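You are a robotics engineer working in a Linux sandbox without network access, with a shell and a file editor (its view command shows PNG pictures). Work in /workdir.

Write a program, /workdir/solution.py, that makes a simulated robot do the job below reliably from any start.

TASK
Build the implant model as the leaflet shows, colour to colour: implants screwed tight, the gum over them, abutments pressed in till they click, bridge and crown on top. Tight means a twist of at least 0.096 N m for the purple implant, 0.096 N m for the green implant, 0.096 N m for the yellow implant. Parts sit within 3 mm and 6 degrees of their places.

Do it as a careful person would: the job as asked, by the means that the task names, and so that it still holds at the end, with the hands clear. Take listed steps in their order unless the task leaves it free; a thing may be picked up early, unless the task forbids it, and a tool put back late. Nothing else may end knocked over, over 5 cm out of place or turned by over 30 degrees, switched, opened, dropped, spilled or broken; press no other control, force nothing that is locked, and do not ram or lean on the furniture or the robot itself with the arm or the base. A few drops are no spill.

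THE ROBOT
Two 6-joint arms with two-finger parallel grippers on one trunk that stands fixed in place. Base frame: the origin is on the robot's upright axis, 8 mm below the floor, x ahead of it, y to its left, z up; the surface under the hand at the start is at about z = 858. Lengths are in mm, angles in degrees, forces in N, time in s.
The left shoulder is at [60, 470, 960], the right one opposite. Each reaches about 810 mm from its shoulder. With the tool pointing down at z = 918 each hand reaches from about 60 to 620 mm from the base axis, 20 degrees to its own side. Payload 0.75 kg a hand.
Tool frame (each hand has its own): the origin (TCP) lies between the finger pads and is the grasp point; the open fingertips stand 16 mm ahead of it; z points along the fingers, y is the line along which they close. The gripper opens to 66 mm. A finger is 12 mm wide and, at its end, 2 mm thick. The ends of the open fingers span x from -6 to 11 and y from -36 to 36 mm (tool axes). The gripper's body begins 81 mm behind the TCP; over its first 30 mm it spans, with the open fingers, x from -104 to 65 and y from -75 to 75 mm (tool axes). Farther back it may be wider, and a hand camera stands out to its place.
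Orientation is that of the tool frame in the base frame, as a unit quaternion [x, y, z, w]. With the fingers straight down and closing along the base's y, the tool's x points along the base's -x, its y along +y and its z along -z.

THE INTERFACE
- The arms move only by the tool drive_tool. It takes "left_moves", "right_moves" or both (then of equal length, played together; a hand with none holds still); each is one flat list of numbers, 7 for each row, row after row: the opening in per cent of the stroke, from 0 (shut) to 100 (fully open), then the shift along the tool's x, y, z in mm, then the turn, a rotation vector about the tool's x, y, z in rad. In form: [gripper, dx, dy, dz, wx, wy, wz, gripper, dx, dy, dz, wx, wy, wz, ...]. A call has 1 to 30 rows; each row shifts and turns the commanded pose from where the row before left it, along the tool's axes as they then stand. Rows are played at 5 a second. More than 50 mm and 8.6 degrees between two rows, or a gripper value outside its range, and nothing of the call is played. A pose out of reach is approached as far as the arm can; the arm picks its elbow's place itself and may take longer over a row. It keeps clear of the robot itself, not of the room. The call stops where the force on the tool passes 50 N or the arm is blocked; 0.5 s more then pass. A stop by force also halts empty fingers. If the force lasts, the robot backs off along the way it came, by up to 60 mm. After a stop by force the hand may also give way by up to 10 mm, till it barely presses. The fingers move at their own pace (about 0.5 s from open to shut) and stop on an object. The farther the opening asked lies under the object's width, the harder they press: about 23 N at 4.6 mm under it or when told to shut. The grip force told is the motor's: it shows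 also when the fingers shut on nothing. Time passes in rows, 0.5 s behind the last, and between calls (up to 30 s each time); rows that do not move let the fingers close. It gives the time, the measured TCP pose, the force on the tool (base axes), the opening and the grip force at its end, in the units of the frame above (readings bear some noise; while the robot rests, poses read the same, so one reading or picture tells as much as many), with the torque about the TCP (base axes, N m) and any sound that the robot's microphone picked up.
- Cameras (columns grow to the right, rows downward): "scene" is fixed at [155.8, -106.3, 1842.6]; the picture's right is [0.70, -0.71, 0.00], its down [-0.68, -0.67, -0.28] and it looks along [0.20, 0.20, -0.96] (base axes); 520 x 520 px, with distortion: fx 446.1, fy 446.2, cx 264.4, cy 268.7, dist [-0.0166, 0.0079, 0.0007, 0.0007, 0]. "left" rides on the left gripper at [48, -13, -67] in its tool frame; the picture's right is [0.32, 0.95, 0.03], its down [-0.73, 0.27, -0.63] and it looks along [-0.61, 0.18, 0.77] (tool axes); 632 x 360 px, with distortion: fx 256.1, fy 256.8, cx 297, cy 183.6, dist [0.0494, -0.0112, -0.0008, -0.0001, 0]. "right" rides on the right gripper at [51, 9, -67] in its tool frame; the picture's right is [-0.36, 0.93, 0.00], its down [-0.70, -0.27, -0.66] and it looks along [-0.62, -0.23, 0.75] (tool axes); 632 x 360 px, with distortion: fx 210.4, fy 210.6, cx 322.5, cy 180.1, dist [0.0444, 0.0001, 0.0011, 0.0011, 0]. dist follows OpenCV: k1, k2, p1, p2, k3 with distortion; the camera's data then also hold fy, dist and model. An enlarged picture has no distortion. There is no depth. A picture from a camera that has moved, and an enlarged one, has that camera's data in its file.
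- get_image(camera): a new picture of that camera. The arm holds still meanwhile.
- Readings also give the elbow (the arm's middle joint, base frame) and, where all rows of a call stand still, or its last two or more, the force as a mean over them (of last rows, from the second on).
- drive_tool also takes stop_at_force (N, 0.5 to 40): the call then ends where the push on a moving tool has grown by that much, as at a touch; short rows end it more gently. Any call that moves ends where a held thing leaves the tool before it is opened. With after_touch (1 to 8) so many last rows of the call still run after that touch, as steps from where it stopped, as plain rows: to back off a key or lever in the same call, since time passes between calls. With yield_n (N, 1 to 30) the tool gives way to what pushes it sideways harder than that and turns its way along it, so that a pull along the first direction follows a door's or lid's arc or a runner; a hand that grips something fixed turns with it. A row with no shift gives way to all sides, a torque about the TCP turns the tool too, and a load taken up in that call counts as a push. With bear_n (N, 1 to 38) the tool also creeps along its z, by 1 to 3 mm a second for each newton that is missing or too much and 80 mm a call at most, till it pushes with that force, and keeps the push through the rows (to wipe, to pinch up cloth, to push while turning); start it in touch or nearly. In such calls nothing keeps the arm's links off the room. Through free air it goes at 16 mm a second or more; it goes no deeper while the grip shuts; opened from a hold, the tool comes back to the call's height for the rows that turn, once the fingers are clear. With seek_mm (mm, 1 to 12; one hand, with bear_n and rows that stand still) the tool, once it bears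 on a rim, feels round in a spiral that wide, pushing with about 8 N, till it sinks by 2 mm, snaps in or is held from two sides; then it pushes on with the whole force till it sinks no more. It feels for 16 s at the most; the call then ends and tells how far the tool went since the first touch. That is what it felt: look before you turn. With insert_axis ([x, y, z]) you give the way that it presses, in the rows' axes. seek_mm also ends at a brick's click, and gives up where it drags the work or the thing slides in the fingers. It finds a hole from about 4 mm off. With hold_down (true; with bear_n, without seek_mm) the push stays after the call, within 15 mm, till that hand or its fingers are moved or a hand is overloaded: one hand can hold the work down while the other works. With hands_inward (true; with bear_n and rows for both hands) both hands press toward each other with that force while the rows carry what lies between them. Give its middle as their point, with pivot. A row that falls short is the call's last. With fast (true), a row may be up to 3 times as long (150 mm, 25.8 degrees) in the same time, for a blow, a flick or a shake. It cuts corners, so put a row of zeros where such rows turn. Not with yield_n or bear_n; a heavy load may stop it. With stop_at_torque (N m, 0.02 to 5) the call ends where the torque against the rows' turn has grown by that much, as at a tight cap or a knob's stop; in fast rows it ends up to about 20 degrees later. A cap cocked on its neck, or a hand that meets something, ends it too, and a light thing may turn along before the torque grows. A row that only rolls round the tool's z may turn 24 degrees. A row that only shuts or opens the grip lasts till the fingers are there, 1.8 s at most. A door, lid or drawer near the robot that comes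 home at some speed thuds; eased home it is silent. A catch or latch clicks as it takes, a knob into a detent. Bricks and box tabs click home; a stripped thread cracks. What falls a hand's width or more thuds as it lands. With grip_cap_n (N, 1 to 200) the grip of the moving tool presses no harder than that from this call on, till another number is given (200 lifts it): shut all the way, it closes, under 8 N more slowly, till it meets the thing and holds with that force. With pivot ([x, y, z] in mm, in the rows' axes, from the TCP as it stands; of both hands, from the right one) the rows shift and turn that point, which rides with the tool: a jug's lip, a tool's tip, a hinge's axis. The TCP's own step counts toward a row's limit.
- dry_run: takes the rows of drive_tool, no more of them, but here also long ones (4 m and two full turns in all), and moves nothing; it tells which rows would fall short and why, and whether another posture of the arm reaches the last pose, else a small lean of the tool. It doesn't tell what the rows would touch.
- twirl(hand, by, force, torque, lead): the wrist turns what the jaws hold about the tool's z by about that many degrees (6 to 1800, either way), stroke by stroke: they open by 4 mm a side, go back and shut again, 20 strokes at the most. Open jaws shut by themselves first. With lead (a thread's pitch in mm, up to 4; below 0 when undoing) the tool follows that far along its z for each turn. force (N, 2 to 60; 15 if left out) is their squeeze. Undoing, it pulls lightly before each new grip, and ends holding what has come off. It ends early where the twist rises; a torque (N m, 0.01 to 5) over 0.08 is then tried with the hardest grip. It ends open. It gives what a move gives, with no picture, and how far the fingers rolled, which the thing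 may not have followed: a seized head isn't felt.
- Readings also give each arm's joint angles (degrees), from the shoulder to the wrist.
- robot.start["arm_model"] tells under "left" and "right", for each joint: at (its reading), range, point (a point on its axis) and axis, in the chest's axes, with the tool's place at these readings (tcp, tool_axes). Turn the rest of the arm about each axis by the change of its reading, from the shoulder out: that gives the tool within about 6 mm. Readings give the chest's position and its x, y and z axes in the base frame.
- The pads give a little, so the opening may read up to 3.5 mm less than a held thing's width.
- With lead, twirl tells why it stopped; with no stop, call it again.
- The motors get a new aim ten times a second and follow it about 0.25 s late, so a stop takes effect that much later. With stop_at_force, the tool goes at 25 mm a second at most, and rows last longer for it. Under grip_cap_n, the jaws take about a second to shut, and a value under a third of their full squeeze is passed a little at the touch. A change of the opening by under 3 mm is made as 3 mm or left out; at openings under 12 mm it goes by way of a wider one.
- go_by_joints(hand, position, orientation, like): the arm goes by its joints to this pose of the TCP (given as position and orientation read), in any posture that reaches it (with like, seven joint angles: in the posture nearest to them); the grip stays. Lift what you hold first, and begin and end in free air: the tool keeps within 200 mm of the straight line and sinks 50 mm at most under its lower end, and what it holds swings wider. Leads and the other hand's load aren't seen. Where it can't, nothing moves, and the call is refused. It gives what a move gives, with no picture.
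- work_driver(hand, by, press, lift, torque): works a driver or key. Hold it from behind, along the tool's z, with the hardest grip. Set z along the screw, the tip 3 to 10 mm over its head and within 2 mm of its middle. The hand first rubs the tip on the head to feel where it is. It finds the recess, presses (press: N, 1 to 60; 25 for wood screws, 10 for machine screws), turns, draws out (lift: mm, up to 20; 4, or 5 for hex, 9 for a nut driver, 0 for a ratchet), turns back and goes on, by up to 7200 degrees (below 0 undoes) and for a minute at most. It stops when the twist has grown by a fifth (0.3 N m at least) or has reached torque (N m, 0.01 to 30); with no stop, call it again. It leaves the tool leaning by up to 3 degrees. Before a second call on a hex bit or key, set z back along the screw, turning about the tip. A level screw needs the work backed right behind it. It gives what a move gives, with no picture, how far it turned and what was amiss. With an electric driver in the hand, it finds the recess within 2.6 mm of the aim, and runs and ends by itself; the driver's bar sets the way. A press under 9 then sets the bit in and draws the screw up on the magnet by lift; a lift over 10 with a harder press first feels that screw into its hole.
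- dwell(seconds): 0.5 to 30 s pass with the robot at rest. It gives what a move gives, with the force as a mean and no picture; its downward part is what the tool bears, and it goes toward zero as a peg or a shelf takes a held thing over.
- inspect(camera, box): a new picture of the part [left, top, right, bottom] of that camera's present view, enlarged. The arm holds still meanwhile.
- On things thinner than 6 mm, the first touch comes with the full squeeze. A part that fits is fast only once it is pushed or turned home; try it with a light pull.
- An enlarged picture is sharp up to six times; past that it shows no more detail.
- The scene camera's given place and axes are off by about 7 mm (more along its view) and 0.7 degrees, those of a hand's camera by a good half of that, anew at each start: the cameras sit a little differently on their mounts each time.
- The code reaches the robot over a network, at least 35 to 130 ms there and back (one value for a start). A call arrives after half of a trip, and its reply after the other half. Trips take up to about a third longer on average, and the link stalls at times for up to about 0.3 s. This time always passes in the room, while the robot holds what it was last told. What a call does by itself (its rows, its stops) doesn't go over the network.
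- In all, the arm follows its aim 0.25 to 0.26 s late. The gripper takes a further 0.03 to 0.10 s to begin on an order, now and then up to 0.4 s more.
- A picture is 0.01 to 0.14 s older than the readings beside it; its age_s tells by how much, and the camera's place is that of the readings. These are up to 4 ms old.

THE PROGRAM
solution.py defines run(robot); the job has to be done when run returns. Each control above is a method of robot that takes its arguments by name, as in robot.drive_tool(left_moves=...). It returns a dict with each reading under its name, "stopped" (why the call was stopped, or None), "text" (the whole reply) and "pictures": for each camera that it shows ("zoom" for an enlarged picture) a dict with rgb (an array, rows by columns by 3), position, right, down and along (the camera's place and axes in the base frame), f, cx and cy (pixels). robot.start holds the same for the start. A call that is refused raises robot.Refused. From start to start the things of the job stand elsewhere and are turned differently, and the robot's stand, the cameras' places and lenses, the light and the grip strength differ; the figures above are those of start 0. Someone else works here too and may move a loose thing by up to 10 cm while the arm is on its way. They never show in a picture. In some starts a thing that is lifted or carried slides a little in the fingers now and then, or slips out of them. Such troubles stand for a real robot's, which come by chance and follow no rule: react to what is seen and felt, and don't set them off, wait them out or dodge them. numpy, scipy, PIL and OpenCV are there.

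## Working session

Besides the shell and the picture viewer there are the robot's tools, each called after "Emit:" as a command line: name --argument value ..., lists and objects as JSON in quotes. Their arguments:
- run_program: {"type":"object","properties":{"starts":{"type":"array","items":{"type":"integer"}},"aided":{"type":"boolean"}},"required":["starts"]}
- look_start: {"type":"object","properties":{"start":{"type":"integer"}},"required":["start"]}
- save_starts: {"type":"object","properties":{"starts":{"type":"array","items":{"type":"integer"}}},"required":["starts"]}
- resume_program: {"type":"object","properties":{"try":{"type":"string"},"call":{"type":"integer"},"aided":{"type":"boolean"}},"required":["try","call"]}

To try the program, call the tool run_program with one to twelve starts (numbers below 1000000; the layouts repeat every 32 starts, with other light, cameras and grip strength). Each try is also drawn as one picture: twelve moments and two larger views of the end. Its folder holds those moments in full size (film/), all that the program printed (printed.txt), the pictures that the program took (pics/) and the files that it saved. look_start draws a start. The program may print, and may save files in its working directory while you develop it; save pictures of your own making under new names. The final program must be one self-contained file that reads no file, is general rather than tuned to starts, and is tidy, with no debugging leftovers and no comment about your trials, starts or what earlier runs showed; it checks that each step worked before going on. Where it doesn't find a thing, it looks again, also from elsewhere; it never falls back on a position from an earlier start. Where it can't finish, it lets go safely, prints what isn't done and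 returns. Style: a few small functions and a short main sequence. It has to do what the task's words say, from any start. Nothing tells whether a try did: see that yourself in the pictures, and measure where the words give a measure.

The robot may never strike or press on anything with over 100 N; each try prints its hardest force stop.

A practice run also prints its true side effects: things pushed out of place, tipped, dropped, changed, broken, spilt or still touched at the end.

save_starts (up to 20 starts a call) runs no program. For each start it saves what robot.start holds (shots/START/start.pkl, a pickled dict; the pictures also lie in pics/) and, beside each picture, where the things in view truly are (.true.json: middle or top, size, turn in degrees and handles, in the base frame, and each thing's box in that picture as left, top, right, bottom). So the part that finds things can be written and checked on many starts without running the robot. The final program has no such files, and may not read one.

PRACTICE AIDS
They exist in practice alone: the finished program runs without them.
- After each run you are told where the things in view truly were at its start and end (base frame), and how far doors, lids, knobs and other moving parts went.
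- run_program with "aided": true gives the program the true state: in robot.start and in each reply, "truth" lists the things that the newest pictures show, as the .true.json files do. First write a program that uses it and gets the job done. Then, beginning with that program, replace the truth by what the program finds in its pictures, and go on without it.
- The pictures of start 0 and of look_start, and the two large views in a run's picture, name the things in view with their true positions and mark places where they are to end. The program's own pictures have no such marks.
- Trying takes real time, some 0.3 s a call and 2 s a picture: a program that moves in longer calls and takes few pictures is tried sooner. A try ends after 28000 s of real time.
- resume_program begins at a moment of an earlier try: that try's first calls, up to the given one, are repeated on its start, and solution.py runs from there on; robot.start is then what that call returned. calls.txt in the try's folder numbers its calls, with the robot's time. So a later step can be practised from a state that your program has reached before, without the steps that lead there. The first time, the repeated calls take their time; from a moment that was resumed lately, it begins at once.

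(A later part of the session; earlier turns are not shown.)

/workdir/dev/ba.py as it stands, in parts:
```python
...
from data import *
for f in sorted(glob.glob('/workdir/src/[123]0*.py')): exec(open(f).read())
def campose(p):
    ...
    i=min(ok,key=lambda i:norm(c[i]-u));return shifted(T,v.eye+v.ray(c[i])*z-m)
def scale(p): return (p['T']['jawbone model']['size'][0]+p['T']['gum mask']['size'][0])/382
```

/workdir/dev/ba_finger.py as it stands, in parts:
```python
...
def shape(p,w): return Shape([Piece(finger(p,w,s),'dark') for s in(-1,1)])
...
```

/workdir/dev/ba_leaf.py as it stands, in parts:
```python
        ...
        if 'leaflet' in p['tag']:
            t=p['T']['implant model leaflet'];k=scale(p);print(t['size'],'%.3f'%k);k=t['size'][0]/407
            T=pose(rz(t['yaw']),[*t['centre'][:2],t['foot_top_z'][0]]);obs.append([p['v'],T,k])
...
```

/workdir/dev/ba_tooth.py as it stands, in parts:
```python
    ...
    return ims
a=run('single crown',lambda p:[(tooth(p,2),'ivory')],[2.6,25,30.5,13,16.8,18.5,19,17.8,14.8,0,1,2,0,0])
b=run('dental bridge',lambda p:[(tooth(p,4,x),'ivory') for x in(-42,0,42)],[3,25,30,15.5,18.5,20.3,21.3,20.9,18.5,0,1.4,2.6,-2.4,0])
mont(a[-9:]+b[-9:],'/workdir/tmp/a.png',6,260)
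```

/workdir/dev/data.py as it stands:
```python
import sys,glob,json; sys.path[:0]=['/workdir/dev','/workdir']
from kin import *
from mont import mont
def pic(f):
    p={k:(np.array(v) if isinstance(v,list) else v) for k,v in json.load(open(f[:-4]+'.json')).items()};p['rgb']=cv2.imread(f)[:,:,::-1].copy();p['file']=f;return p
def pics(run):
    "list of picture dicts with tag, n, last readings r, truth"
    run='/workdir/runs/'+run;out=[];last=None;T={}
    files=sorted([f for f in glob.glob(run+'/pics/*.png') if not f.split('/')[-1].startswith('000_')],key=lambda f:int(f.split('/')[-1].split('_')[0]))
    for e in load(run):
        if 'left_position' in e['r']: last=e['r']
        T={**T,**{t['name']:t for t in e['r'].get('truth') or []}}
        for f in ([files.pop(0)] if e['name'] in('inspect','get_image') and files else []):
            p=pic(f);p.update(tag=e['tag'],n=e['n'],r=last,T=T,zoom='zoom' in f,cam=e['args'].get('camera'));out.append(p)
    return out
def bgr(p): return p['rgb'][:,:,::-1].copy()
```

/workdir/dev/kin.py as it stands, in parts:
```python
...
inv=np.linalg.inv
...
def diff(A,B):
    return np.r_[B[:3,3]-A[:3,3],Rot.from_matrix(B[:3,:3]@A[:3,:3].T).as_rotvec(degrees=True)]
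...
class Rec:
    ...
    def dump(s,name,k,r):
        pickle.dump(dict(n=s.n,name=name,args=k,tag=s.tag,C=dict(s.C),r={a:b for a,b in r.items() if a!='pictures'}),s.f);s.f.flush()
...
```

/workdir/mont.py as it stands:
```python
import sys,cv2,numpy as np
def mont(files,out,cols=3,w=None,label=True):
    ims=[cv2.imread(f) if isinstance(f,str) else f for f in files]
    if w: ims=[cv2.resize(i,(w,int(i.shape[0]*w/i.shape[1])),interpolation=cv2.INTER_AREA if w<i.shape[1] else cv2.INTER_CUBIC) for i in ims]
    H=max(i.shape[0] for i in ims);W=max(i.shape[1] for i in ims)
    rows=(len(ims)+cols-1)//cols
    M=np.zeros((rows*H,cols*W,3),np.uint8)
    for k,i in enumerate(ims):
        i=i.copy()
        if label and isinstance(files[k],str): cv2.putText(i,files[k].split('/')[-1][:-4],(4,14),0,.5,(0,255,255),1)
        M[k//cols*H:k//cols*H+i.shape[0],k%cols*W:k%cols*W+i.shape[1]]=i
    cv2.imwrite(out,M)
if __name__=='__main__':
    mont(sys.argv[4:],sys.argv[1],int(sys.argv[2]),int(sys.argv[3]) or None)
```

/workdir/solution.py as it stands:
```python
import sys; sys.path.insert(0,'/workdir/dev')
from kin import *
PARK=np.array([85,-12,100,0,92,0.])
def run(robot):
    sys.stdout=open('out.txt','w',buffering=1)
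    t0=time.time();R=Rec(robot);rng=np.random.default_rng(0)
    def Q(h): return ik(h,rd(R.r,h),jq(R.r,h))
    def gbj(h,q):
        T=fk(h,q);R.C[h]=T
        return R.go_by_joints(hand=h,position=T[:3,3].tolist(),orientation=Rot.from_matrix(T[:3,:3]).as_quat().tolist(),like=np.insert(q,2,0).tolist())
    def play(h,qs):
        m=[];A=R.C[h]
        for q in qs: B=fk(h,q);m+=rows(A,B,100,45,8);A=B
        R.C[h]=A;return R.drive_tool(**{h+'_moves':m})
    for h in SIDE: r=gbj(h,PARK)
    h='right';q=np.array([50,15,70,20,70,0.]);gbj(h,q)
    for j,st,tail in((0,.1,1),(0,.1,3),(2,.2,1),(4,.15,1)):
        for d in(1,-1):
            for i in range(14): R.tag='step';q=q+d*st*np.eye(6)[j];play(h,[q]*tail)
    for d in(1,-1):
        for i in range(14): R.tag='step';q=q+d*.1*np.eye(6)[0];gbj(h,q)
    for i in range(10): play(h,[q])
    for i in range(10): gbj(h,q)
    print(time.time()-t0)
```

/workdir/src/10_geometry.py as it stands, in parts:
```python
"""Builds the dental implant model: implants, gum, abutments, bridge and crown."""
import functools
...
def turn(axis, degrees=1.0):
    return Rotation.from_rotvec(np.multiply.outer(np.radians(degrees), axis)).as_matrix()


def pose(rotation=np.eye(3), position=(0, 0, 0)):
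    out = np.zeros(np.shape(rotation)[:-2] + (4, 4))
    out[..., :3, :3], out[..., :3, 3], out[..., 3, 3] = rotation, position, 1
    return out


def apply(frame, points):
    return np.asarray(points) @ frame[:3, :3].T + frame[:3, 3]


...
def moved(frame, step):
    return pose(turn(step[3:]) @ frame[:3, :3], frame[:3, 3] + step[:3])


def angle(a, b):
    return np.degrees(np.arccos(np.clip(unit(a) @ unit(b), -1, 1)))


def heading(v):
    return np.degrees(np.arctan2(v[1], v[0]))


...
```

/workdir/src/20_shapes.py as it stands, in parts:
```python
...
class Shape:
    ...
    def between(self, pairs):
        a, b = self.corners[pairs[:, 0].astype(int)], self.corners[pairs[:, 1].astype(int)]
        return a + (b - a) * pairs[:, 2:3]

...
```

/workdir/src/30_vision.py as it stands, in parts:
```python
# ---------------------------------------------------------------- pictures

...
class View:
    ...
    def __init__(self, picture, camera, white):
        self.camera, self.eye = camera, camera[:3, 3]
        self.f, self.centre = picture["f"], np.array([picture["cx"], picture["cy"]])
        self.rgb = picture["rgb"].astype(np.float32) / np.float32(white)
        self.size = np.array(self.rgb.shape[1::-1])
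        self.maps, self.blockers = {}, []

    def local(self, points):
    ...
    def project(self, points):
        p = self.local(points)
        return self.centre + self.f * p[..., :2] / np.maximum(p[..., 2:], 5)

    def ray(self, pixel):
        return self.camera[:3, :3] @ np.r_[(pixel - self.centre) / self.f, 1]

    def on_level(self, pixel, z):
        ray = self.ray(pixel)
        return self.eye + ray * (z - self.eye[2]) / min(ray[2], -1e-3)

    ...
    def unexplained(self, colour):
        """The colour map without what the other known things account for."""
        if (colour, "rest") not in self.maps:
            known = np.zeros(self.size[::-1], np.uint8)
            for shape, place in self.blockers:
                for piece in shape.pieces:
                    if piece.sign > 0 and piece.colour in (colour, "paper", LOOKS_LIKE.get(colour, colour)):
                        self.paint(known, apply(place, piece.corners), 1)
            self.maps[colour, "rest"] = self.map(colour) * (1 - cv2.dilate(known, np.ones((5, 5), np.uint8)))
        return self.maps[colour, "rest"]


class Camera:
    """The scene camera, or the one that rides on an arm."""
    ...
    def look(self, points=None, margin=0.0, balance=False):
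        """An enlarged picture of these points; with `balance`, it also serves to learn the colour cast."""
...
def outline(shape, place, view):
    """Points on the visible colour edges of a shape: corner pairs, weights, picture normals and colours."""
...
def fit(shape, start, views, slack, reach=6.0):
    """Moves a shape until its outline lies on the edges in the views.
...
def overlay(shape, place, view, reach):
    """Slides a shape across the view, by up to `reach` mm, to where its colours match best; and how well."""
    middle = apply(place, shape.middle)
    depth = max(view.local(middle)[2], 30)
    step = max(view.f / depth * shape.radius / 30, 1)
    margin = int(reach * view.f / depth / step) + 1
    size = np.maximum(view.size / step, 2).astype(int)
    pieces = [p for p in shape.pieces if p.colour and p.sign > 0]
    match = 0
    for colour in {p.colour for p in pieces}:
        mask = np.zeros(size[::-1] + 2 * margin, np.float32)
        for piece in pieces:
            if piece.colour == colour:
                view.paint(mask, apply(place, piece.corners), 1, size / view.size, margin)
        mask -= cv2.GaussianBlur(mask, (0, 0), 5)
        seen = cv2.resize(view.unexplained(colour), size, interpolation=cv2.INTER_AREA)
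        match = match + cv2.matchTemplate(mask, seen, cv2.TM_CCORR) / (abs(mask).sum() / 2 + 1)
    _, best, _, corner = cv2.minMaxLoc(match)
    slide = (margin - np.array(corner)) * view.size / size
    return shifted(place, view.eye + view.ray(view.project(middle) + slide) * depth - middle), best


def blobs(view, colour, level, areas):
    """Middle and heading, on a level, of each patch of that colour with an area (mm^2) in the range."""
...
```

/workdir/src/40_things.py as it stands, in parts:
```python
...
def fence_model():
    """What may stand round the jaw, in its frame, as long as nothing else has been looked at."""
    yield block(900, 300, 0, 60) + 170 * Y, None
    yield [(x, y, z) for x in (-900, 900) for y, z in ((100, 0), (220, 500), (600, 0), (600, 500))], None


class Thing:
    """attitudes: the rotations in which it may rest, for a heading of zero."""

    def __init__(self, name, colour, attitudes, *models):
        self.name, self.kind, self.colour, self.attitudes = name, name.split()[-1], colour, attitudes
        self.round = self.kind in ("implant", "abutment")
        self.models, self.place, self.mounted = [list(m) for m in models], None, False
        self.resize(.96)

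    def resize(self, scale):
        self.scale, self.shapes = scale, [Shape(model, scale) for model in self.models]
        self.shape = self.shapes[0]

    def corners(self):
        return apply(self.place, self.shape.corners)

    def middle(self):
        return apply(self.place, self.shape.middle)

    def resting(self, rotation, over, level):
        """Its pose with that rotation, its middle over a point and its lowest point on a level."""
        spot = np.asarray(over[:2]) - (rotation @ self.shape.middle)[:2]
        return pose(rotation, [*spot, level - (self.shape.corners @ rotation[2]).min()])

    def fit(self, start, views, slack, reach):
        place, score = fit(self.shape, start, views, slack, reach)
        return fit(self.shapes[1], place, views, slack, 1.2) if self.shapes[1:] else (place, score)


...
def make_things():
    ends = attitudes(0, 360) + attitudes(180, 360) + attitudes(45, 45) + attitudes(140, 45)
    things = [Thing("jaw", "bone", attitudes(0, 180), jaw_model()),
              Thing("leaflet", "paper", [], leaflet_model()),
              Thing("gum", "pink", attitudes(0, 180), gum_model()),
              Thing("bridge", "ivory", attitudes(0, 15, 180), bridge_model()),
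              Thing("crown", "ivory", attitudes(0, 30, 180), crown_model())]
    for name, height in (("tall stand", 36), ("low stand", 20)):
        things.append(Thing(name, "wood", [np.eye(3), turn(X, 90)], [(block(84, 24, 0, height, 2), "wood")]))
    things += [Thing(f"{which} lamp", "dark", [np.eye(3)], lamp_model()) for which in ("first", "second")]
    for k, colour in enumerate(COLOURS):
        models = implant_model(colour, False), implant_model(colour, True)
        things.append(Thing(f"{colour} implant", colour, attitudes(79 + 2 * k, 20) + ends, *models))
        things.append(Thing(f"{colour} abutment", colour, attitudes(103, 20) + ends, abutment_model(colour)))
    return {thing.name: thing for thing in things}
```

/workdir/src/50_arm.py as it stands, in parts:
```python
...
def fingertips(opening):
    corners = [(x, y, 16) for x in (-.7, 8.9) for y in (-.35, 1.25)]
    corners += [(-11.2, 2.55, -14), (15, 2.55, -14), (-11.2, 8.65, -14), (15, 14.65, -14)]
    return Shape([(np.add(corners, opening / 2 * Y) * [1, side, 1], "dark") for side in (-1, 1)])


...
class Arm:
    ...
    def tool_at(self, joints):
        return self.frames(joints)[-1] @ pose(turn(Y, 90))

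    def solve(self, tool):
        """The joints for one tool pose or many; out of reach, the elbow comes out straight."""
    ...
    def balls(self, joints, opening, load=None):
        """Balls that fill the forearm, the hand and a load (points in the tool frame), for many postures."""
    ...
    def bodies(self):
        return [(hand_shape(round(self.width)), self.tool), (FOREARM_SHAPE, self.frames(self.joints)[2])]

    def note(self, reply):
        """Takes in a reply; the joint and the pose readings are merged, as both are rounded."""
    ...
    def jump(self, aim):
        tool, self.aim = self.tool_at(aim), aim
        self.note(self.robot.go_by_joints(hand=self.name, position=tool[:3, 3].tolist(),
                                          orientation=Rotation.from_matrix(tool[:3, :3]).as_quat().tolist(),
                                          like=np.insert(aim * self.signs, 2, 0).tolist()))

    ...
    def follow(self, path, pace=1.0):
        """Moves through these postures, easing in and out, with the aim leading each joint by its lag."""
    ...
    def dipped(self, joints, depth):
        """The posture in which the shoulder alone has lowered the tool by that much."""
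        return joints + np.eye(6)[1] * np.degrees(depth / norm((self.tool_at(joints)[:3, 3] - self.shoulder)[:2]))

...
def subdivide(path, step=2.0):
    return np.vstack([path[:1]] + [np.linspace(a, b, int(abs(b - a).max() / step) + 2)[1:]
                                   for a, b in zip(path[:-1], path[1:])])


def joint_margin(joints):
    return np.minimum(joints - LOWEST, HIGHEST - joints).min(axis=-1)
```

```bash
cd /workdir && python - <<'E'
s=open('/workdir/src/30_vision.py').read()
s=s.replace('''        self.maps, self.blockers = {}, []
''','''        self.maps, self.rests, self.blockers = {}, {}, []

    def behind(self, blockers):
        """Tells the view which other shapes stand where."""
        self.blockers, self.rests = blockers, {}
        return self
''').replace('''(colour, "rest") not in self.maps''','colour not in self.rests').replace('''self.maps[colour, "rest"]''','self.rests[colour]')
s=s.replace('''view.eye + view.ray(view.project(middle) + slide) * depth - middle), best''','''view.on_level(view.project(middle) + slide, middle[2]) - middle), best''')
open('/workdir/src/30_vision.py','w').write(s)
E
cat > src/60_bench.py <<'E'
# ---------------------------------------------------------------- the bench: what is where, and ways between it


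class Trouble(Exception):
    """A step that can't be done."""


class Bench:
    def __init__(self, robot):
        self.robot, self.scene = robot, Camera(robot, "scene")
        self.arms = [Arm(robot, "left"), Arm(robot, "right")]
        self.things = make_things()
        self.jaw, self.table, self.fences = self.things["jaw"], 850.0, []

    def other(self, arm):
        return self.arms[arm is self.arms[0]]

    def solids(self, *without):
        things = [(t.shape, t.place) for t in self.things.values() if t.place is not None and t not in without]
        return things + [body for arm in self.arms if arm not in without for body in arm.bodies()]

    def room(self, arm, joints, opening, without=(), load=None):
        """For each posture, the arm's least gap to the things, and to the table."""
        points, radii = arm.balls(joints, opening, load)
        flat, sizes = points.reshape(-1, 3), np.tile(radii, len(points))
        gaps = [shape.room(place, flat, sizes) for shape, place in self.solids(arm, *without) + self.fences]
        return np.min(gaps, axis=0).reshape(len(points), -1).min(1), (points[..., 2] - radii).min(1) - self.table


def routes(arm, goal):
    yield [goal]
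    for lift in (25, 50, 90, 150):
        yield [arm.dipped((arm.joints + goal) / 2, -lift), goal]
        yield [arm.dipped(arm.joints, -lift), arm.dipped(goal, -lift), goal]
    for lift, shoulder, elbow in itertools.product((50, 120), (-15, -40), (80, 110)):
        tucked = [np.r_[end[0], shoulder, elbow, end[3:]] for end in (arm.joints, goal)]
        yield [arm.dipped(arm.joints, -lift), *tucked, arm.dipped(goal, -lift), goal]


def travel(bench, arm, goal):
    """Takes an arm to a posture by the lowest way that keeps clear of everything."""
    load = apply(arm.grasp, arm.held.shape.corners[::5]) if arm.held else None
    best, least = None, 12.0
    for route in routes(arm, goal):
        postures = subdivide(np.array([arm.joints, *route]))
        things, table = bench.room(arm, postures, arm.width, [arm.held], load)
        gaps = np.minimum(things, table - 8)
        gone = np.r_[0, np.cumsum(abs(np.diff(postures, axis=0)).max(1))]
        lack = np.max(np.minimum(18, np.minimum(gaps[0] + gone / 2, gaps[-1] + (gone[-1] - gone) / 2)) - gaps)
        if lack < least:
            best, least = route, lack
        if lack < 1:
            break
    if best is None or not arm.follow(best, .7 if arm.held else 1):
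        raise Trouble(f"the {arm.name} arm found no free way")


def park(bench, *arms):
    for arm in arms or bench.arms:
        if abs(arm.joints - arm.parked).max() > 8:
            travel(bench, arm, arm.parked)


# ---------------------------------------------------------------- finding things

AREAS = {"jaw": (3000, 25000), "gum": (1500, 16000), "bridge": (1500, 12000), "crown": (400, 5000),
         "stand": (1200, 25000), "lamp": (2000, 16000), "implant": (60, 2500), "abutment": (40, 2000)}


def recognise(bench, thing, view, spot, way):
    """Tries the attitudes of a thing on the patch near a spot; returns the best pose and its score."""
    view.behind(bench.solids(thing))
    reach = .7 * thing.shape.radius
    guesses = [overlay(thing.shape, thing.resting(turn(Z, way) @ attitude, spot, bench.table), view, reach)
               for attitude in thing.attitudes]
    slack = [10, 10, 10, 20, 20, 20] if thing.round else [15, 15, 4, 1, 1, 10]
    best = None, 0
    for guess, _ in sorted(guesses, key=lambda guess: -guess[1])[:6]:
        found = thing.fit(guess, [view], slack, 4 + reach / 10)
        best = max(best, thing.fit(found[0], [view], slack, 3) if .3 < found[1] < .8 else found, key=lambda f: f[1])
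        if best[1] > .88:
            break
    return best


def search(bench, thing, camera, views):
    """Looks closely at each patch in the views that may be the thing; sets its place if it is found."""
    level, radius = bench.table + min(thing.shape.half[2], 25), min(thing.shape.radius, 120)
    spots, best = [], (None, .6)
    for view in views:
        for spot, way in blobs(view.behind(bench.solids(thing)), thing.colour, level, AREAS[thing.kind]):
            if 200 < spot[0] < 800 and all(norm(spot - other) > 12 for other, _ in spots):
                spots.append((spot, way))
    for spot, way in sorted(spots, key=lambda s: norm(s[0] - ([350, 0, 0] if thing.place is None else thing.middle()))):
        best = max(best, recognise(bench, thing, camera.look([spot], 1.2 * radius + 15), spot, way), key=lambda f: f[1])
        if best[1] > .8:
            break
    if best[0] is not None:
        thing.place = best[0]
    return best[0] is not None


def overview(bench):
    return [bench.scene.look([[480, y, bench.table]], 290, balance=True) for y in (0, 300, -280)]


def find_leaflet(bench):
    leaflet, behind = bench.things["leaflet"], bench.jaw.place[:3, 3] + [260, 120, 0]
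    view = bench.scene.look([behind + 100 * Z], 380).behind(bench.solids(leaflet))
    guesses = [overlay(leaflet.shape, pose(turn(Z, yaw), behind), view, 160)[0] for yaw in range(-120, -59, 10)]
    place, score = max((leaflet.fit(overlay(leaflet.shape, guess, view, 40)[0], [view], [40, 40, 5, 1, 1, 8], 25)
                        for guess in guesses), key=lambda found: found[1])
    if score > .4:
        leaflet.place = place


def survey(bench):
    find_leaflet(bench)
    views = overview(bench)
    for kind in ("stand", "lamp", "gum", "bridge", "crown", "implant", "abutment"):
        for thing in bench.things.values():
            if thing.kind == kind:
                search(bench, thing, bench.scene, views)
    bench.fences = []


# ---------------------------------------------------------------- calibration on the jaw


def viewpoints(bench, arm, target, distances, count):
    """Free postures, as unlike as may be, in which the hand's camera faces the target."""
    random = np.random.default_rng(0)
    facing = Rotation.random(20000, rng=random).as_matrix()
    eyes = target - facing[:, :, 2] * random.uniform(*distances, (len(facing), 1))
    tools = pose(facing @ turn(X, -12), eyes) @ inv(arm.camera.mount)
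    postures = arm.solve(tools)
    postures = postures[(joint_margin(postures) > 4) & (facing[:, 2, 2] < -.5) & (tools[:, 2, 2] < -.4)][:500]
    postures = postures[np.minimum(*bench.room(arm, postures, WIDEST)) > 22] if len(postures) else []
    chosen = [arm.joints]
    for _ in range(min(count, len(postures))):
        apart = norm((postures[:, None] - chosen) * [3, 2, 2, 1, 1.5, .4], axis=2).min(1)
        chosen.append(postures[apart.argmax()])
    return chosen[1:]


def sight_jaw(bench, arm):
    """Pictures the jaw from all round; returns the joints and the jaw's pose in the camera for each view."""
    jaw, sights, fingers = bench.jaw, [], []
    postures = viewpoints(bench, arm, jaw.middle(), (180, 300), 12)
    while postures:
        postures.sort(key=lambda joints: abs(joints - arm.joints).max())
        travel(bench, arm, postures.pop(0))
        view = arm.camera.look(balance=True).behind(arm.bodies())
        place = overlay(jaw.shape, jaw.place, view, 60)[0]
        for reach in (12, 8, 3):
            place, score = jaw.fit(place, [view], [20, 20, 20, 5, 5, 5], reach)
        if score > .6:
            sights.append((arm, arm.joints, inv(view.camera) @ place))
        place, score = fit(fingertips(arm.width), arm.tool, [view.behind([])], [4, 4, 4, .3, .3, .3], 8)
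        fingers.append(inv(view.camera) @ place)
    park(bench, arm)
    return sights, np.median(fingers, axis=0)[:3, 3]


def calibrate(bench):
    """Finds the joints' offsets, the cameras' true seats, the things' size and the table's height."""
    jaw, cameras = bench.jaw, [arm.camera for arm in bench.arms] + [bench.scene]
    view = bench.scene.look(jaw.corners(), 15).behind(bench.solids(jaw))
    from_above = inv(view.camera) @ jaw.fit(jaw.place, [view], [20, 20, 40, 3, 3, 3], 5)[0]
    (left, right), fingers = zip(*[sight_jaw(bench, arm) for arm in bench.arms])
    sights, weights = left + right, np.ones((len(left + right), 1))

    def unpack(x):
        mounts = [moved(camera.mount, step) for camera, step in zip(cameras, x[12:30].reshape(3, 6))]
        return x[:12].reshape(2, 6), mounts, pose(turn(Z, x[33]), x[30:33]), 1 + x[34] / 100

    def misses(x):
        offsets, mounts, place, growth = unpack(x)
        seen = [(arm.tool_at(joints + offsets[bench.arms.index(arm)]) @ mounts[bench.arms.index(arm)], sight)
                for arm, joints, sight in sights] + [(mounts[2], from_above)]
        out = np.array([gap(place, camera @ pose(sight[:3, :3], growth * sight[:3, 3])) for camera, sight in seen])
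        return np.r_[np.ravel(out[:-1] * weights / np.repeat([.5, .25], 3)), out[-1] / [1, 1, 2, .4, .4, .1],
                     np.ravel([apply(mount, seen) for mount, seen in zip(mounts, fingers)]) / .5,
                     x[:30] / ([1, .7, .7, 3, 3, 3] * 2 + [4, 4, 4, .5, .5, .5] * 2 + [8, 8, 12, .7, .7, .7])]

    x = np.r_[np.zeros(30), jaw.place[:3, 3], heading(jaw.place[:, 0]), 0]
    for _ in range(3):
        result = least_squares(misses, x, method="lm", x_scale=1.0, max_nfev=300)
        x, spread = result.x, norm(result.fun[:6 * len(sights)].reshape(-1, 6), axis=1, keepdims=True) / weights
        weights = 1 / np.hypot(1, (spread / 4) ** 2)
    offsets, mounts, jaw.place, growth = unpack(x)
    for camera, mount in zip(cameras, mounts):
        camera.mount = mount
    for arm, offset in zip(bench.arms, offsets):
        arm.offsets = arm.offsets + offset
        arm.note(arm.reply)
    for thing in bench.things.values():
        thing.resize(thing.scale * growth)
    bench.table = jaw.place[2, 3]
    return min(len(left), len(right)) > 4 and np.median(spread) < 4


def prepare(bench):
    for arm in bench.arms:
        arm.jump(arm.parked + arm.lag(arm.parked, np.zeros(6, int)))
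    for _ in range(3):
        if not search(bench, bench.jaw, bench.scene, overview(bench)):
            continue
        bench.fences = [(Shape(fence_model()), pose(turn(Z, -90), bench.jaw.place[:3, 3]))]
        if calibrate(bench):
            return survey(bench)
    raise Trouble("the jaw model was not seen well enough")


E
cat > build.py <<'E'
import glob,sys
src=''.join(open(f).read() for f in sorted(glob.glob('/workdir/src/*.py'))).rstrip()+'\n'
open('/workdir/dev/core.py','w').write(src)
if sys.argv[1:]==['final']: open('/workdir/solution.py','w').write(src)
elif sys.argv[1:]: open('/workdir/solution.py','w').write(src+open('/workdir/dev/hooks.py').read()+open('/workdir/exp/%s.py'%sys.argv[1]).read())
compile(src,'core','exec')
E
mkdir -p exp; sed -i "s#/workdir/src/\[123\]0#/workdir/tmp/src_old/[123]0#" dev/ba.py
cat > dev/hooks.py <<'E'

# ======== DEV HOOKS
import sys,time,pickle,os,traceback
np.set_printoptions(precision=1,suppress=True,linewidth=200)
class Spy:
    def __init__(s,robot):
        s.robot=robot;s.n=0;s.start=robot.start;s.Refused=robot.Refused;s.T={};s.clock=0;s.see(robot.start);s.t0=time.time();s.pic=0
    def see(s,r):
        s.T.update({t['name']:t for t in r.get('truth') or []});s.clock=r.get('clock',s.clock)
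    def __getattr__(s,name):
        def f(**k):
            s.n+=1;r=getattr(s.robot,name)(**k);s.see(r);s.pic+=name in('inspect','get_image')
            extra=[l for l in r['text'].split('\n') if l and not l.startswith(('clock','left_','right_','chest','left joints','right joints'))] if name not in('inspect','get_image') else []
            if extra or r['stopped']: print('   <%d %s>'%(s.n,name),r['stopped'] or '',' | '.join(extra)[:400])
            return r
        return f
SPY=None
def short(v):
    if isinstance(v,(Thing,Arm,Camera)): return v.name
    if isinstance(v,np.ndarray) and v.shape==(4,4): return '%s t%.1f/%.0f h%.1f'%(v[:3,3],angle(v[:3,2],Z),heading(v[:3,2]),heading(v[:3,0]))
    if isinstance(v,float): return '%.2f'%v
    if isinstance(v,(Bench,View)): return ''
    if isinstance(v,(tuple,list)): return '('+' '.join(short(x) for x in v[:9]).strip()+')'
    return str(v)[:90]
DEPTH=[0]
def trace(*names,enter=False):
    for name in names:
        owner,_,n=name.rpartition('.')
        if not owner and n not in globals(): continue
        f=getattr(globals()[owner],n) if owner else globals()[n]
        def g(*a,f=f,n=n,**k):
            head=lambda:'%s[%d %.0fs] %s%s'%(' '*DEPTH[0],SPY.n,SPY.clock,n,short(a))
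            if enter: print(head())
            DEPTH[0]+=1
            try: r=f(*a,**k)
            except Exception as e: print(' '*DEPTH[0],n,'RAISED',repr(e)[:200]);raise
            finally: DEPTH[0]-=1
            if not enter: print(head(),'->',short(r))
            elif r is not None: print(' '*DEPTH[0],n,'->',short(r))
            return r
        setattr(globals()[owner],n,g) if owner else globals().update({n:g})
def drawn(v,items):
    im=np.ascontiguousarray(np.uint8(np.clip(v.rgb[:,:,::-1],0,255)))
    for sh,T in items:
        for u in v.project(apply(T,sh.between(outline(sh,T,v)))): cv2.circle(im,(int(u[0]*16),int(u[1]*16)),16,(0,0,255),-1,cv2.LINE_AA,4)
    return im
_fit=Thing.fit;BEST={}
def fit_hook(self,start,views,slack,reach):
    r=_fit(self,start,views,slack,reach);key='fits/%04d_%s.jpg'%(SPY.n,self.name.replace(' ','_'))
    if r[1]>=BEST.get(key,0):
        BEST[key]=r[1];im=drawn(views[0],[(self.shapes[-1],r[0])]);cv2.putText(im,'%.2f'%r[1],(4,im.shape[0]-8),0,.8,(0,0,255),2);cv2.imwrite(key,im)
    return r
Thing.fit=fit_hook
TRUE={'jaw':'jawbone model','gum':'gum mask','bridge':'dental bridge','crown':'single crown','tall stand':'implant stand','low stand':'abutment stand','leaflet':'implant model leaflet'}
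def compare(b,names=None):
    j=SPY.T.get('jawbone model');o=b.jaw.middle()-j['centre'] if j else np.zeros(3)
    for n,t in b.things.items():
        if names and n not in names: continue
        r=SPY.T.get(TRUE.get(n,n))
        print('  =',n,None if t.place is None else short(t.place),*(['| err',None if t.place is None else t.middle()-o-r['centre'],'true',r['centre'],r['tilt'],r['yaw']] if r else []))
def snapshot(b):
    st=dict(table=b.table,things={n:{k:v for k,v in vars(t).items() if k not in('shape','shapes','models','attitudes')} for n,t in b.things.items()},
      cams=[(c.mount,c.whites,c.whole) for c in [a.camera for a in b.arms]+[b.scene]],
      arms=[dict({k:getattr(a,k) for k in('offsets','slack','opening','grasp','aim')},held=a.held and a.held.name) for a in b.arms],
      reply={k:v for a in b.arms for k,v in a.reply.items() if k.startswith(a.name)},n=SPY.n,T=SPY.T,extra={k:v for k,v in vars(b).items() if k not in('robot','scene','arms','things','jaw','table','fences')})
    pickle.dump(st,open('state_%d.pkl'%SPY.n,'wb'));print('SNAPSHOT',SPY.n)
def restore(robot,path):
    st=pickle.load(open(path,'rb'));robot.start={**st['reply'],'pictures':dict(zip(('left','right','scene'),[c[2] for c in st['cams']]))};robot.n=st['n'];robot.T={**st['T'],**robot.T}
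    b=Bench(robot);b.table=st['table'];vars(b).update(st['extra'])
    for n,d in st['things'].items(): vars(b.things[n]).update(d);b.things[n].resize(d['scale'])
    for c,d in zip([a.camera for a in b.arms]+[b.scene],st['cams']): c.mount,c.whites=d[:2]
    for a,d in zip(b.arms,st['arms']): vars(a).update(d);a.held=b.things.get(d['held']);a.note(robot.start)
    return b
def begin(robot):
    global SPY
    sys.stdout=open('out.txt','w',buffering=1);os.makedirs('fits',exist_ok=True);SPY=Spy(robot);return SPY
E
cat > exp/prep.py <<'E'
trace('recognise','calibrate','find_leaflet')
_ls=least_squares
def least_squares(*a,**k):
    t=time.time();r=_ls(*a,**k);n=(len(r.fun)-42)//6;print('ls %.1fs'%(time.time()-t),r.x,'\n',norm(r.fun[:6*n].reshape(-1,6),axis=1),r.fun[6*n:6*n+12]);return r
def run(robot):
    robot=begin(robot);b=Bench(robot);prepare(b);compare(b);snapshot(b);print('scale %.3f'%b.jaw.scale,robot.T['jawbone model'],time.time()-robot.t0)
E
python build.py prep
```

```text
(no output)
```

Emit:
run_program --starts '[6,10]' --aided true

```text
start 6: the program ran to its end; ended at 98 s after 83 calls; force stops 0; side effects: none; picture: runs/012_start6/film.png
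truly, at the start (base frame, mm): gum mask middle [401.0, -402.0, 850.0], turned -24.0 degrees; single crown middle [530.0, 107.0, 859.0], turned 94.0 degrees; dental bridge middle [486.0, 244.0, 859.0], turned -126.0 degrees; purple implant middle [400.0, 3.0, 853.0], turned -83.0 degrees; green implant middle [554.0, -245.0, 854.0], turned 162.0 degrees; yellow implant middle [436.0, 135.0, 853.0], turned -22.0 degrees; green abutment middle [328.0, -246.0, 852.0], turned -145.0 degrees; yellow abutment middle [405.0, -325.0, 858.0], turned 159.0 degrees; purple abutment middle [518.0, -145.0, 852.0], turned -180.0 degrees; abutment stand middle [426.0, -292.0, 853.0], turned -92.0 degrees; implant stand middle [493.0, 29.0, 861.0], turned -112.0 degrees; jawbone model middle [439.0, -130.0, 871.0], turned -100.0 degrees; end lamp lower arm middle [691.0, -288.0, 1120.0], turned to 0.0 degrees (shut -30.0, open 30.0); end lamp swivel middle [657.0, -304.0, 888.0], turned to 0.0 degrees (shut -70.0, open 70.0); implant model leaflet middle [712.0, -13.0, 972.0], turned -94.0 degrees
truly, at the end (base frame, mm): gum mask middle [401.0, -402.0, 850.0], turned -24.0 degrees; single crown middle [530.0, 107.0, 859.0], turned 94.0 degrees; dental bridge middle [486.0, 244.0, 859.0], turned -126.0 degrees; purple implant middle [400.0, 3.0, 853.0], turned -83.0 degrees; green implant middle [554.0, -245.0, 854.0], turned 162.0 degrees; yellow implant middle [436.0, 135.0, 853.0], turned -22.0 degrees; green abutment middle [328.0, -246.0, 852.0], turned -145.0 degrees; yellow abutment middle [405.0, -325.0, 858.0], turned 159.0 degrees; purple abutment middle [518.0, -145.0, 852.0], turned -180.0 degrees; jawbone model middle [439.0, -130.0, 871.0], turned -100.0 degrees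; abutment stand middle [426.0, -292.0, 853.0], turned -92.0 degrees
truly, parts that move: end lamp lower arm turns from -30 (shut) to 30 (open) degrees: 0 at the start, 0 to 0 on the way, 0 at the end; end lamp swivel turns from -70 (shut) to 70 (open) degrees: 0 at the start, 0 to 0 on the way, 0 at the end

start 10: the program crashed; ended at 13 s after 14 calls; force stops 0; side effects: none; picture: runs/012_start10/film.png
truly, at the start (base frame, mm): gum mask middle [390.0, -242.0, 864.0], turned -13.0 degrees; single crown middle [433.0, 348.0, 872.0], turned 22.0 degrees; dental bridge middle [341.0, 282.0, 872.0], turned 178.0 degrees; purple implant middle [467.0, 292.0, 867.0], turned 51.0 degrees; green implant middle [451.0, 79.0, 867.0], turned -89.0 degrees; yellow implant middle [329.0, 339.0, 866.0], turned 6.0 degrees; green abutment middle [514.0, -137.0, 865.0], turned 39.0 degrees; yellow abutment middle [474.0, -230.0, 871.0], turned -97.0 degrees; purple abutment middle [397.0, -199.0, 865.0], turned 139.0 degrees; jawbone model middle [360.0, 35.0, 884.0], turned -93.0 degrees; implant stand middle [388.0, 204.0, 874.0], turned -85.0 degrees; abutment stand middle [443.0, -155.0, 866.0], turned -110.0 degrees; end lamp lower arm middle [634.0, -84.0, 1134.0], turned to 0.0 degrees (shut -30.0, open 30.0); implant model leaflet middle [612.0, 223.0, 986.0], turned -90.0 degrees; end lamp swivel middle [603.0, -105.0, 902.0], turned to 0.0 degrees (shut -70.0, open 70.0)
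truly, at the end (base frame, mm): gum mask middle [390.0, -242.0, 864.0], turned -13.0 degrees; single crown middle [433.0, 348.0, 872.0], turned 22.0 degrees; dental bridge middle [341.0, 282.0, 872.0], turned 178.0 degrees; purple implant middle [467.0, 292.0, 867.0], turned 51.0 degrees; green implant middle [451.0, 79.0, 867.0], turned -89.0 degrees; yellow implant middle [329.0, 339.0, 866.0], turned 6.0 degrees; green abutment middle [514.0, -137.0, 865.0], turned 39.0 degrees; yellow abutment middle [474.0, -230.0, 871.0], turned -97.0 degrees; purple abutment middle [397.0, -199.0, 865.0], turned 139.0 degrees; jawbone model middle [360.0, 35.0, 884.0], turned -93.0 degrees; implant stand middle [388.0, 204.0, 874.0], turned -85.0 degrees; abutment stand middle [443.0, -155.0, 866.0], turned -110.0 degrees; end lamp lower arm middle [634.0, -84.0, 1134.0], turned to 0.0 degrees (shut -30.0, open 30.0); implant model leaflet middle [612.0, 223.0, 986.0], turned -90.0 degrees; end lamp swivel middle [603.0, -105.0, 902.0], turned to 0.0 degrees (shut -70.0, open 70.0)
truly, parts that move: end lamp lower arm turns from -30 (shut) to 30 (open) degrees: 0 at the start, 0 to 0 on the way, 0 at the end; end lamp swivel turns from -70 (shut) to 70 (open) degrees: 0 at the start, 0 to 0 on the way, 0 at the end
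Traceback (most recent call last):
  File "solution.py", line 1030, in run
    robot=begin(robot);b=Bench(robot);prepare(b);compare(b);snapshot(b);print('scale %.3f'%b.jaw.scale,robot.T['jawbone model'],time.time()-robot.t0)
                                      ~~~~~~~^^^
  File "solution.py", line 946, in prepare
    if calibrate(bench):
       ~~~~~~~~~^^^^^^^
  File "solution.py", line 983, in g
    try: r=f(*a,**k)
           ~^^^^^^^^
  File "solution.py", line 906, in calibrate
    (left, right), fingers = zip(*[sight_jaw(bench, arm) for arm in bench.arms])
                                   ~~~~~~~~~^^^^^^^^^^^^
  File "solution.py", line 888, in sight_jaw
    travel(bench, arm, postures.pop(0))
    ~~~~~~^^^^^^^^^^^^^^^^^^^^^^^^^^^^^
  File "solution.py", line 791, in travel
    raise Trouble(f"the {arm.name} arm found no free way")
<run_path>.Trouble: the left arm found no free way
```

```bash
cd /workdir && cut -c1-260 runs/012_start6/out.txt; grep -v recog runs/012_start10/out.txt | tail -22 | cut -c1-260
```

```text
[6 4s] recognise(jaw  [488.8  17.4 875. ] 157.43) -> ([483.4  16.6 850.8] t1.1/59 h-22.7 0.13)
[7 4s] recognise(jaw  [ 435.1 -136.8  875. ] 78.61) -> ([ 426.5 -138.4  879.5] t0.4/47 h-100.7 0.86)
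ls 0.4s [  -0.7    0.3   -0.7    3.5    4.1    3.1   -0.7   -0.8    0.3    3.3    0.7    2.3    2.5    4.2   -4.6   -0.5   -0.3    0.     1.1    3.1   -0.1   -0.3   -0.5    0.    -2.4    4.6   -8.9    0.3
   -0.1    1.1  432.9 -125.7  846.5  -99.5    2.8] 
 [1.9 2.5 3.9 4.4 3.5 3.  3.1 1.5 0.7 2.4 1.4 1.4 1.2 2.  1.2 6.6 1.6 1.1 1.9 1.1 1.6] [ 0.  -0.1  0.1  0.3  0.5 -0.2 -0.4 -0.3 -0.6 -0.7 -0.8 -1. ]
ls 0.4s [  -0.7    0.3   -0.7    3.5    4.1    3.1   -0.7   -0.8    0.3    3.3    0.7    2.3    2.4    4.2   -4.6   -0.5   -0.3    0.     1.3    3.4    0.1   -0.2   -0.5    0.    -2.2    4.8   -9.4    0.3
   -0.1    1.1  433.  -125.5  846.3  -99.5    2.8] 
 [1.7 2.2 2.9 3.1 2.9 2.7 2.5 1.3 0.7 2.1 1.4 0.9 0.7 1.5 1.2 2.5 1.4 1.  1.6 1.2 1.6] [ 0.  -0.1  0.1  0.4  0.5 -0.2 -0.5 -0.3 -0.6 -0.4 -0.2 -0.6]
ls 0.3s [  -0.7    0.3   -0.7    3.5    4.     3.1   -0.7   -0.8    0.3    3.3    0.7    2.3    2.4    4.2   -4.6   -0.5   -0.3    0.     1.4    3.5    0.1   -0.2   -0.5    0.    -2.2    4.8   -9.4    0.3
   -0.1    1.   433.  -125.5  846.2  -99.6    2.8] 
 [1.6 2.1 2.8 2.8 2.9 2.6 2.5 1.3 0.7 2.1 1.4 0.9 0.6 1.5 1.2 2.1 1.4 1.  1.6 1.2 1.6] [ 0.  -0.1  0.1  0.4  0.4 -0.2 -0.5 -0.3 -0.6 -0.4 -0.2 -0.6]
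[61 93s] calibrate() -> True
[62 93s] find_leaflet() -> None
[66 93s] recognise(tall stand  [483.2  37.1 864. ] 159.09) -> ([485.1  32.9 847.7] t0.1/147 h158.4 0.98)
[67 93s] recognise(low stand  [ 426.1 -277.4  856.1] 176.56) -> ([ 420.7 -286.9  848. ] t0.4/-64 h178.1 0.93)
[68 93s] recognise(first lamp  [ 646.  -284.2  871.2] 166.20) -> ([ 653.7 -298.5  845.5] t0.2/-179 h165.8 0.43)
[69 93s] recognise(first lamp  [ 650.7 -296.6  871.2] 153.34) -> ([ 653.7 -298.9  845. ] t0.2/135 h154.9 0.42)
[70 93s] recognise(first lamp  [774.2 474.4 871.2] 57.97) -> ([785.9 484.6 845.4] t0.3/-119 h59.8 0.35)
[71 93s] recognise(second lamp  [ 646.  -284.2  871.2] 166.20) -> ([ 653.6 -298.5  845.6] t0.3/180 h165.9 0.43)
[72 93s] recognise(second lamp  [ 650.7 -296.6  871.2] 153.34) -> ([ 653.6 -299.   845. ] t0.2/130 h154.4 0.42)
[73 93s] recognise(second lamp  [774.2 474.4 871.2] 57.97) -> ([786.  484.6 845.4] t0.3/-114 h59.4 0.35)
[74 93s] recognise(gum  [ 398.2 -397.5  853.6] 156.72) -> ([ 398.1 -397.9  843.2] t0.2/159 h-23.3 0.68)
[75 93s] recognise(bridge  [472.7 243.8 862.6] 53.44) -> ([476.6 248.1 845.1] t0.2/128 h54.3 0.98)
[76 93s] recognise(crown  [509.4 108.3 862.9] 105.75) -> ([520.1 111.  849.2] t0.5/75 h-90.1 0.75)
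[77 93s] recognise(yellow implant  [421.8 133.3 867.9] 45.60) -> ([436.7 149.  876. ] t136.3/-132 h84.0 0.96)
[78 93s] recognise(purple implant  [387.4   7.2 867.9] 161.79) -> ([412.7  -0.1 856.6] t80.6/163 h95.9 0.99)
[79 93s] recognise(green implant  [ 321.4 -239.3  867.9] 83.49) -> ([ 324.8 -235.3  847.6] t11.4/-148 h91.0 0.40)
[80 93s] recognise(green implant  [ 547.4 -237.7  867.9] 162.15) -> ([ 527.8 -232.8  855. ] t83.5/-18 h23.6 0.96)
[81 93s] recognise(yellow abutment  [ 402.  -322.3  861. ] -147.76) -> ([ 407.4 -317.9  876.5] t165.6/175 h39.2 0.39)
[82 93s] recognise(purple abutment  [ 509.5 -139.5  861. ] 46.91) -> ([ 521.1 -128.7  857.7] t101.4/-131 h22.4 0.93)
[83 93s] recognise(green abutment  [ 322.4 -240.6  861. ] 83.49) -> ([ 324.3 -227.7  858.4] t102.2/-96 h126.6 0.99)
  = jaw [ 433.  -125.5  846.2] t0.0/0 h-99.6 | err [0. 0. 0.] true [439.0, -130.0, 871.0] 0 -100.0
  = leaflet [701.8  -9.2 851.5] t1.8/-16 h-93.6 | err [ 0.1 -1.8  2.4] true [712.0, -13.0, 972.0] 0 -94.0
  = gum [ 398.1 -397.9  843.2] t0.2/159 h-23.3 | err [ 3.1 -0.4 -2.8] true [401.0, -402.0, 850.0] 0 -24.0
  = bridge [476.6 248.1 845.1] t0.2/128 h54.3 | err [-3.4 -0.3 -0.8] true [486.0, 244.0, 859.0] 0 -126.0
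  = crown [520.1 111.  849.2] t0.5/75 h-90.1 | err [-3.8 -0.3  3.5] true [530.0, 107.0, 859.0] 0 94.0
  = tall stand [485.1  32.9 847.7] t0.1/147 h158.4 | err [-1.9 -0.5  1.1] true [493.0, 29.0, 861.0] 0 -112.0
  = low stand [ 420.7 -286.9  848. ] t0.4/-64 h178.1 | err [0.7 0.6 1.5] true [426.0, -292.0, 853.0] 0 -92.0
  = first lamp None
  = second lamp None
  = yellow implant [436.7 149.  876. ] t136.3/-132 h84.0 | err [-3.2 -1.6  4. ] true [436.0, 135.0, 853.0] 79 -22.0
  = yellow abutment None | err None true [405.0, -325.0, 858.0] 172 159.0
  = purple implant [412.7  -0.1 856.6] t80.6/163 h95.9 | err [-1.7 -1.3  3.9] true [400.0, 3.0, 853.0] 81 -83.0
  = purple abutment [ 521.1 -128.7  857.7] t101.4/-131 h22.4 | err [-0.3  0.8 -0.5] true [518.0, -145.0, 852.0] 103 -180.0
  = green implant [ 527.8 -232.8  855. ] t83.5/-18 h23.6 | err [0.4 1.2 0.1] true [554.0, -245.0, 854.0] 83 162.0
  = green abutment [ 324.3 -227.7  858.4] t102.2/-96 h126.6 | err [ 1.  -0.5 -0. ] true [328.0, -246.0, 852.0] 103 -145.0
SNAPSHOT 83
scale 0.987 {'name': 'jawbone model', 'centre': [439.0, -130.0, 871.0], 'size': [208.0, 99.0, 56.0], 'yaw': -100.0, 'tilt': 0, 'foot_top_z': [843.0, 899.0]} 87.07977080345154
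  calibrate RAISED Trouble('the left arm found no free way')
```

```bash
cd /workdir && python mont.py tmp/a.png 4 400 runs/012_start6/fits/00{68,70,74,76,77,81}*.jpg runs/012_start10/fits/000[5-9]*.jpg; cat runs/012_start10/out.txt
```

```text
[6 3s] recognise(jaw  [350.7   9.1 875. ] 79.01) -> ([343.   26.1 859.7] t0.7/23 h-93.1 0.80)
[7 3s] recognise(jaw  [348.6  26.6 875. ] 86.41) -> ([343.8  25.3 857.2] t0.7/37 h-93.2 0.80)
  calibrate RAISED Trouble('the left arm found no free way')
```

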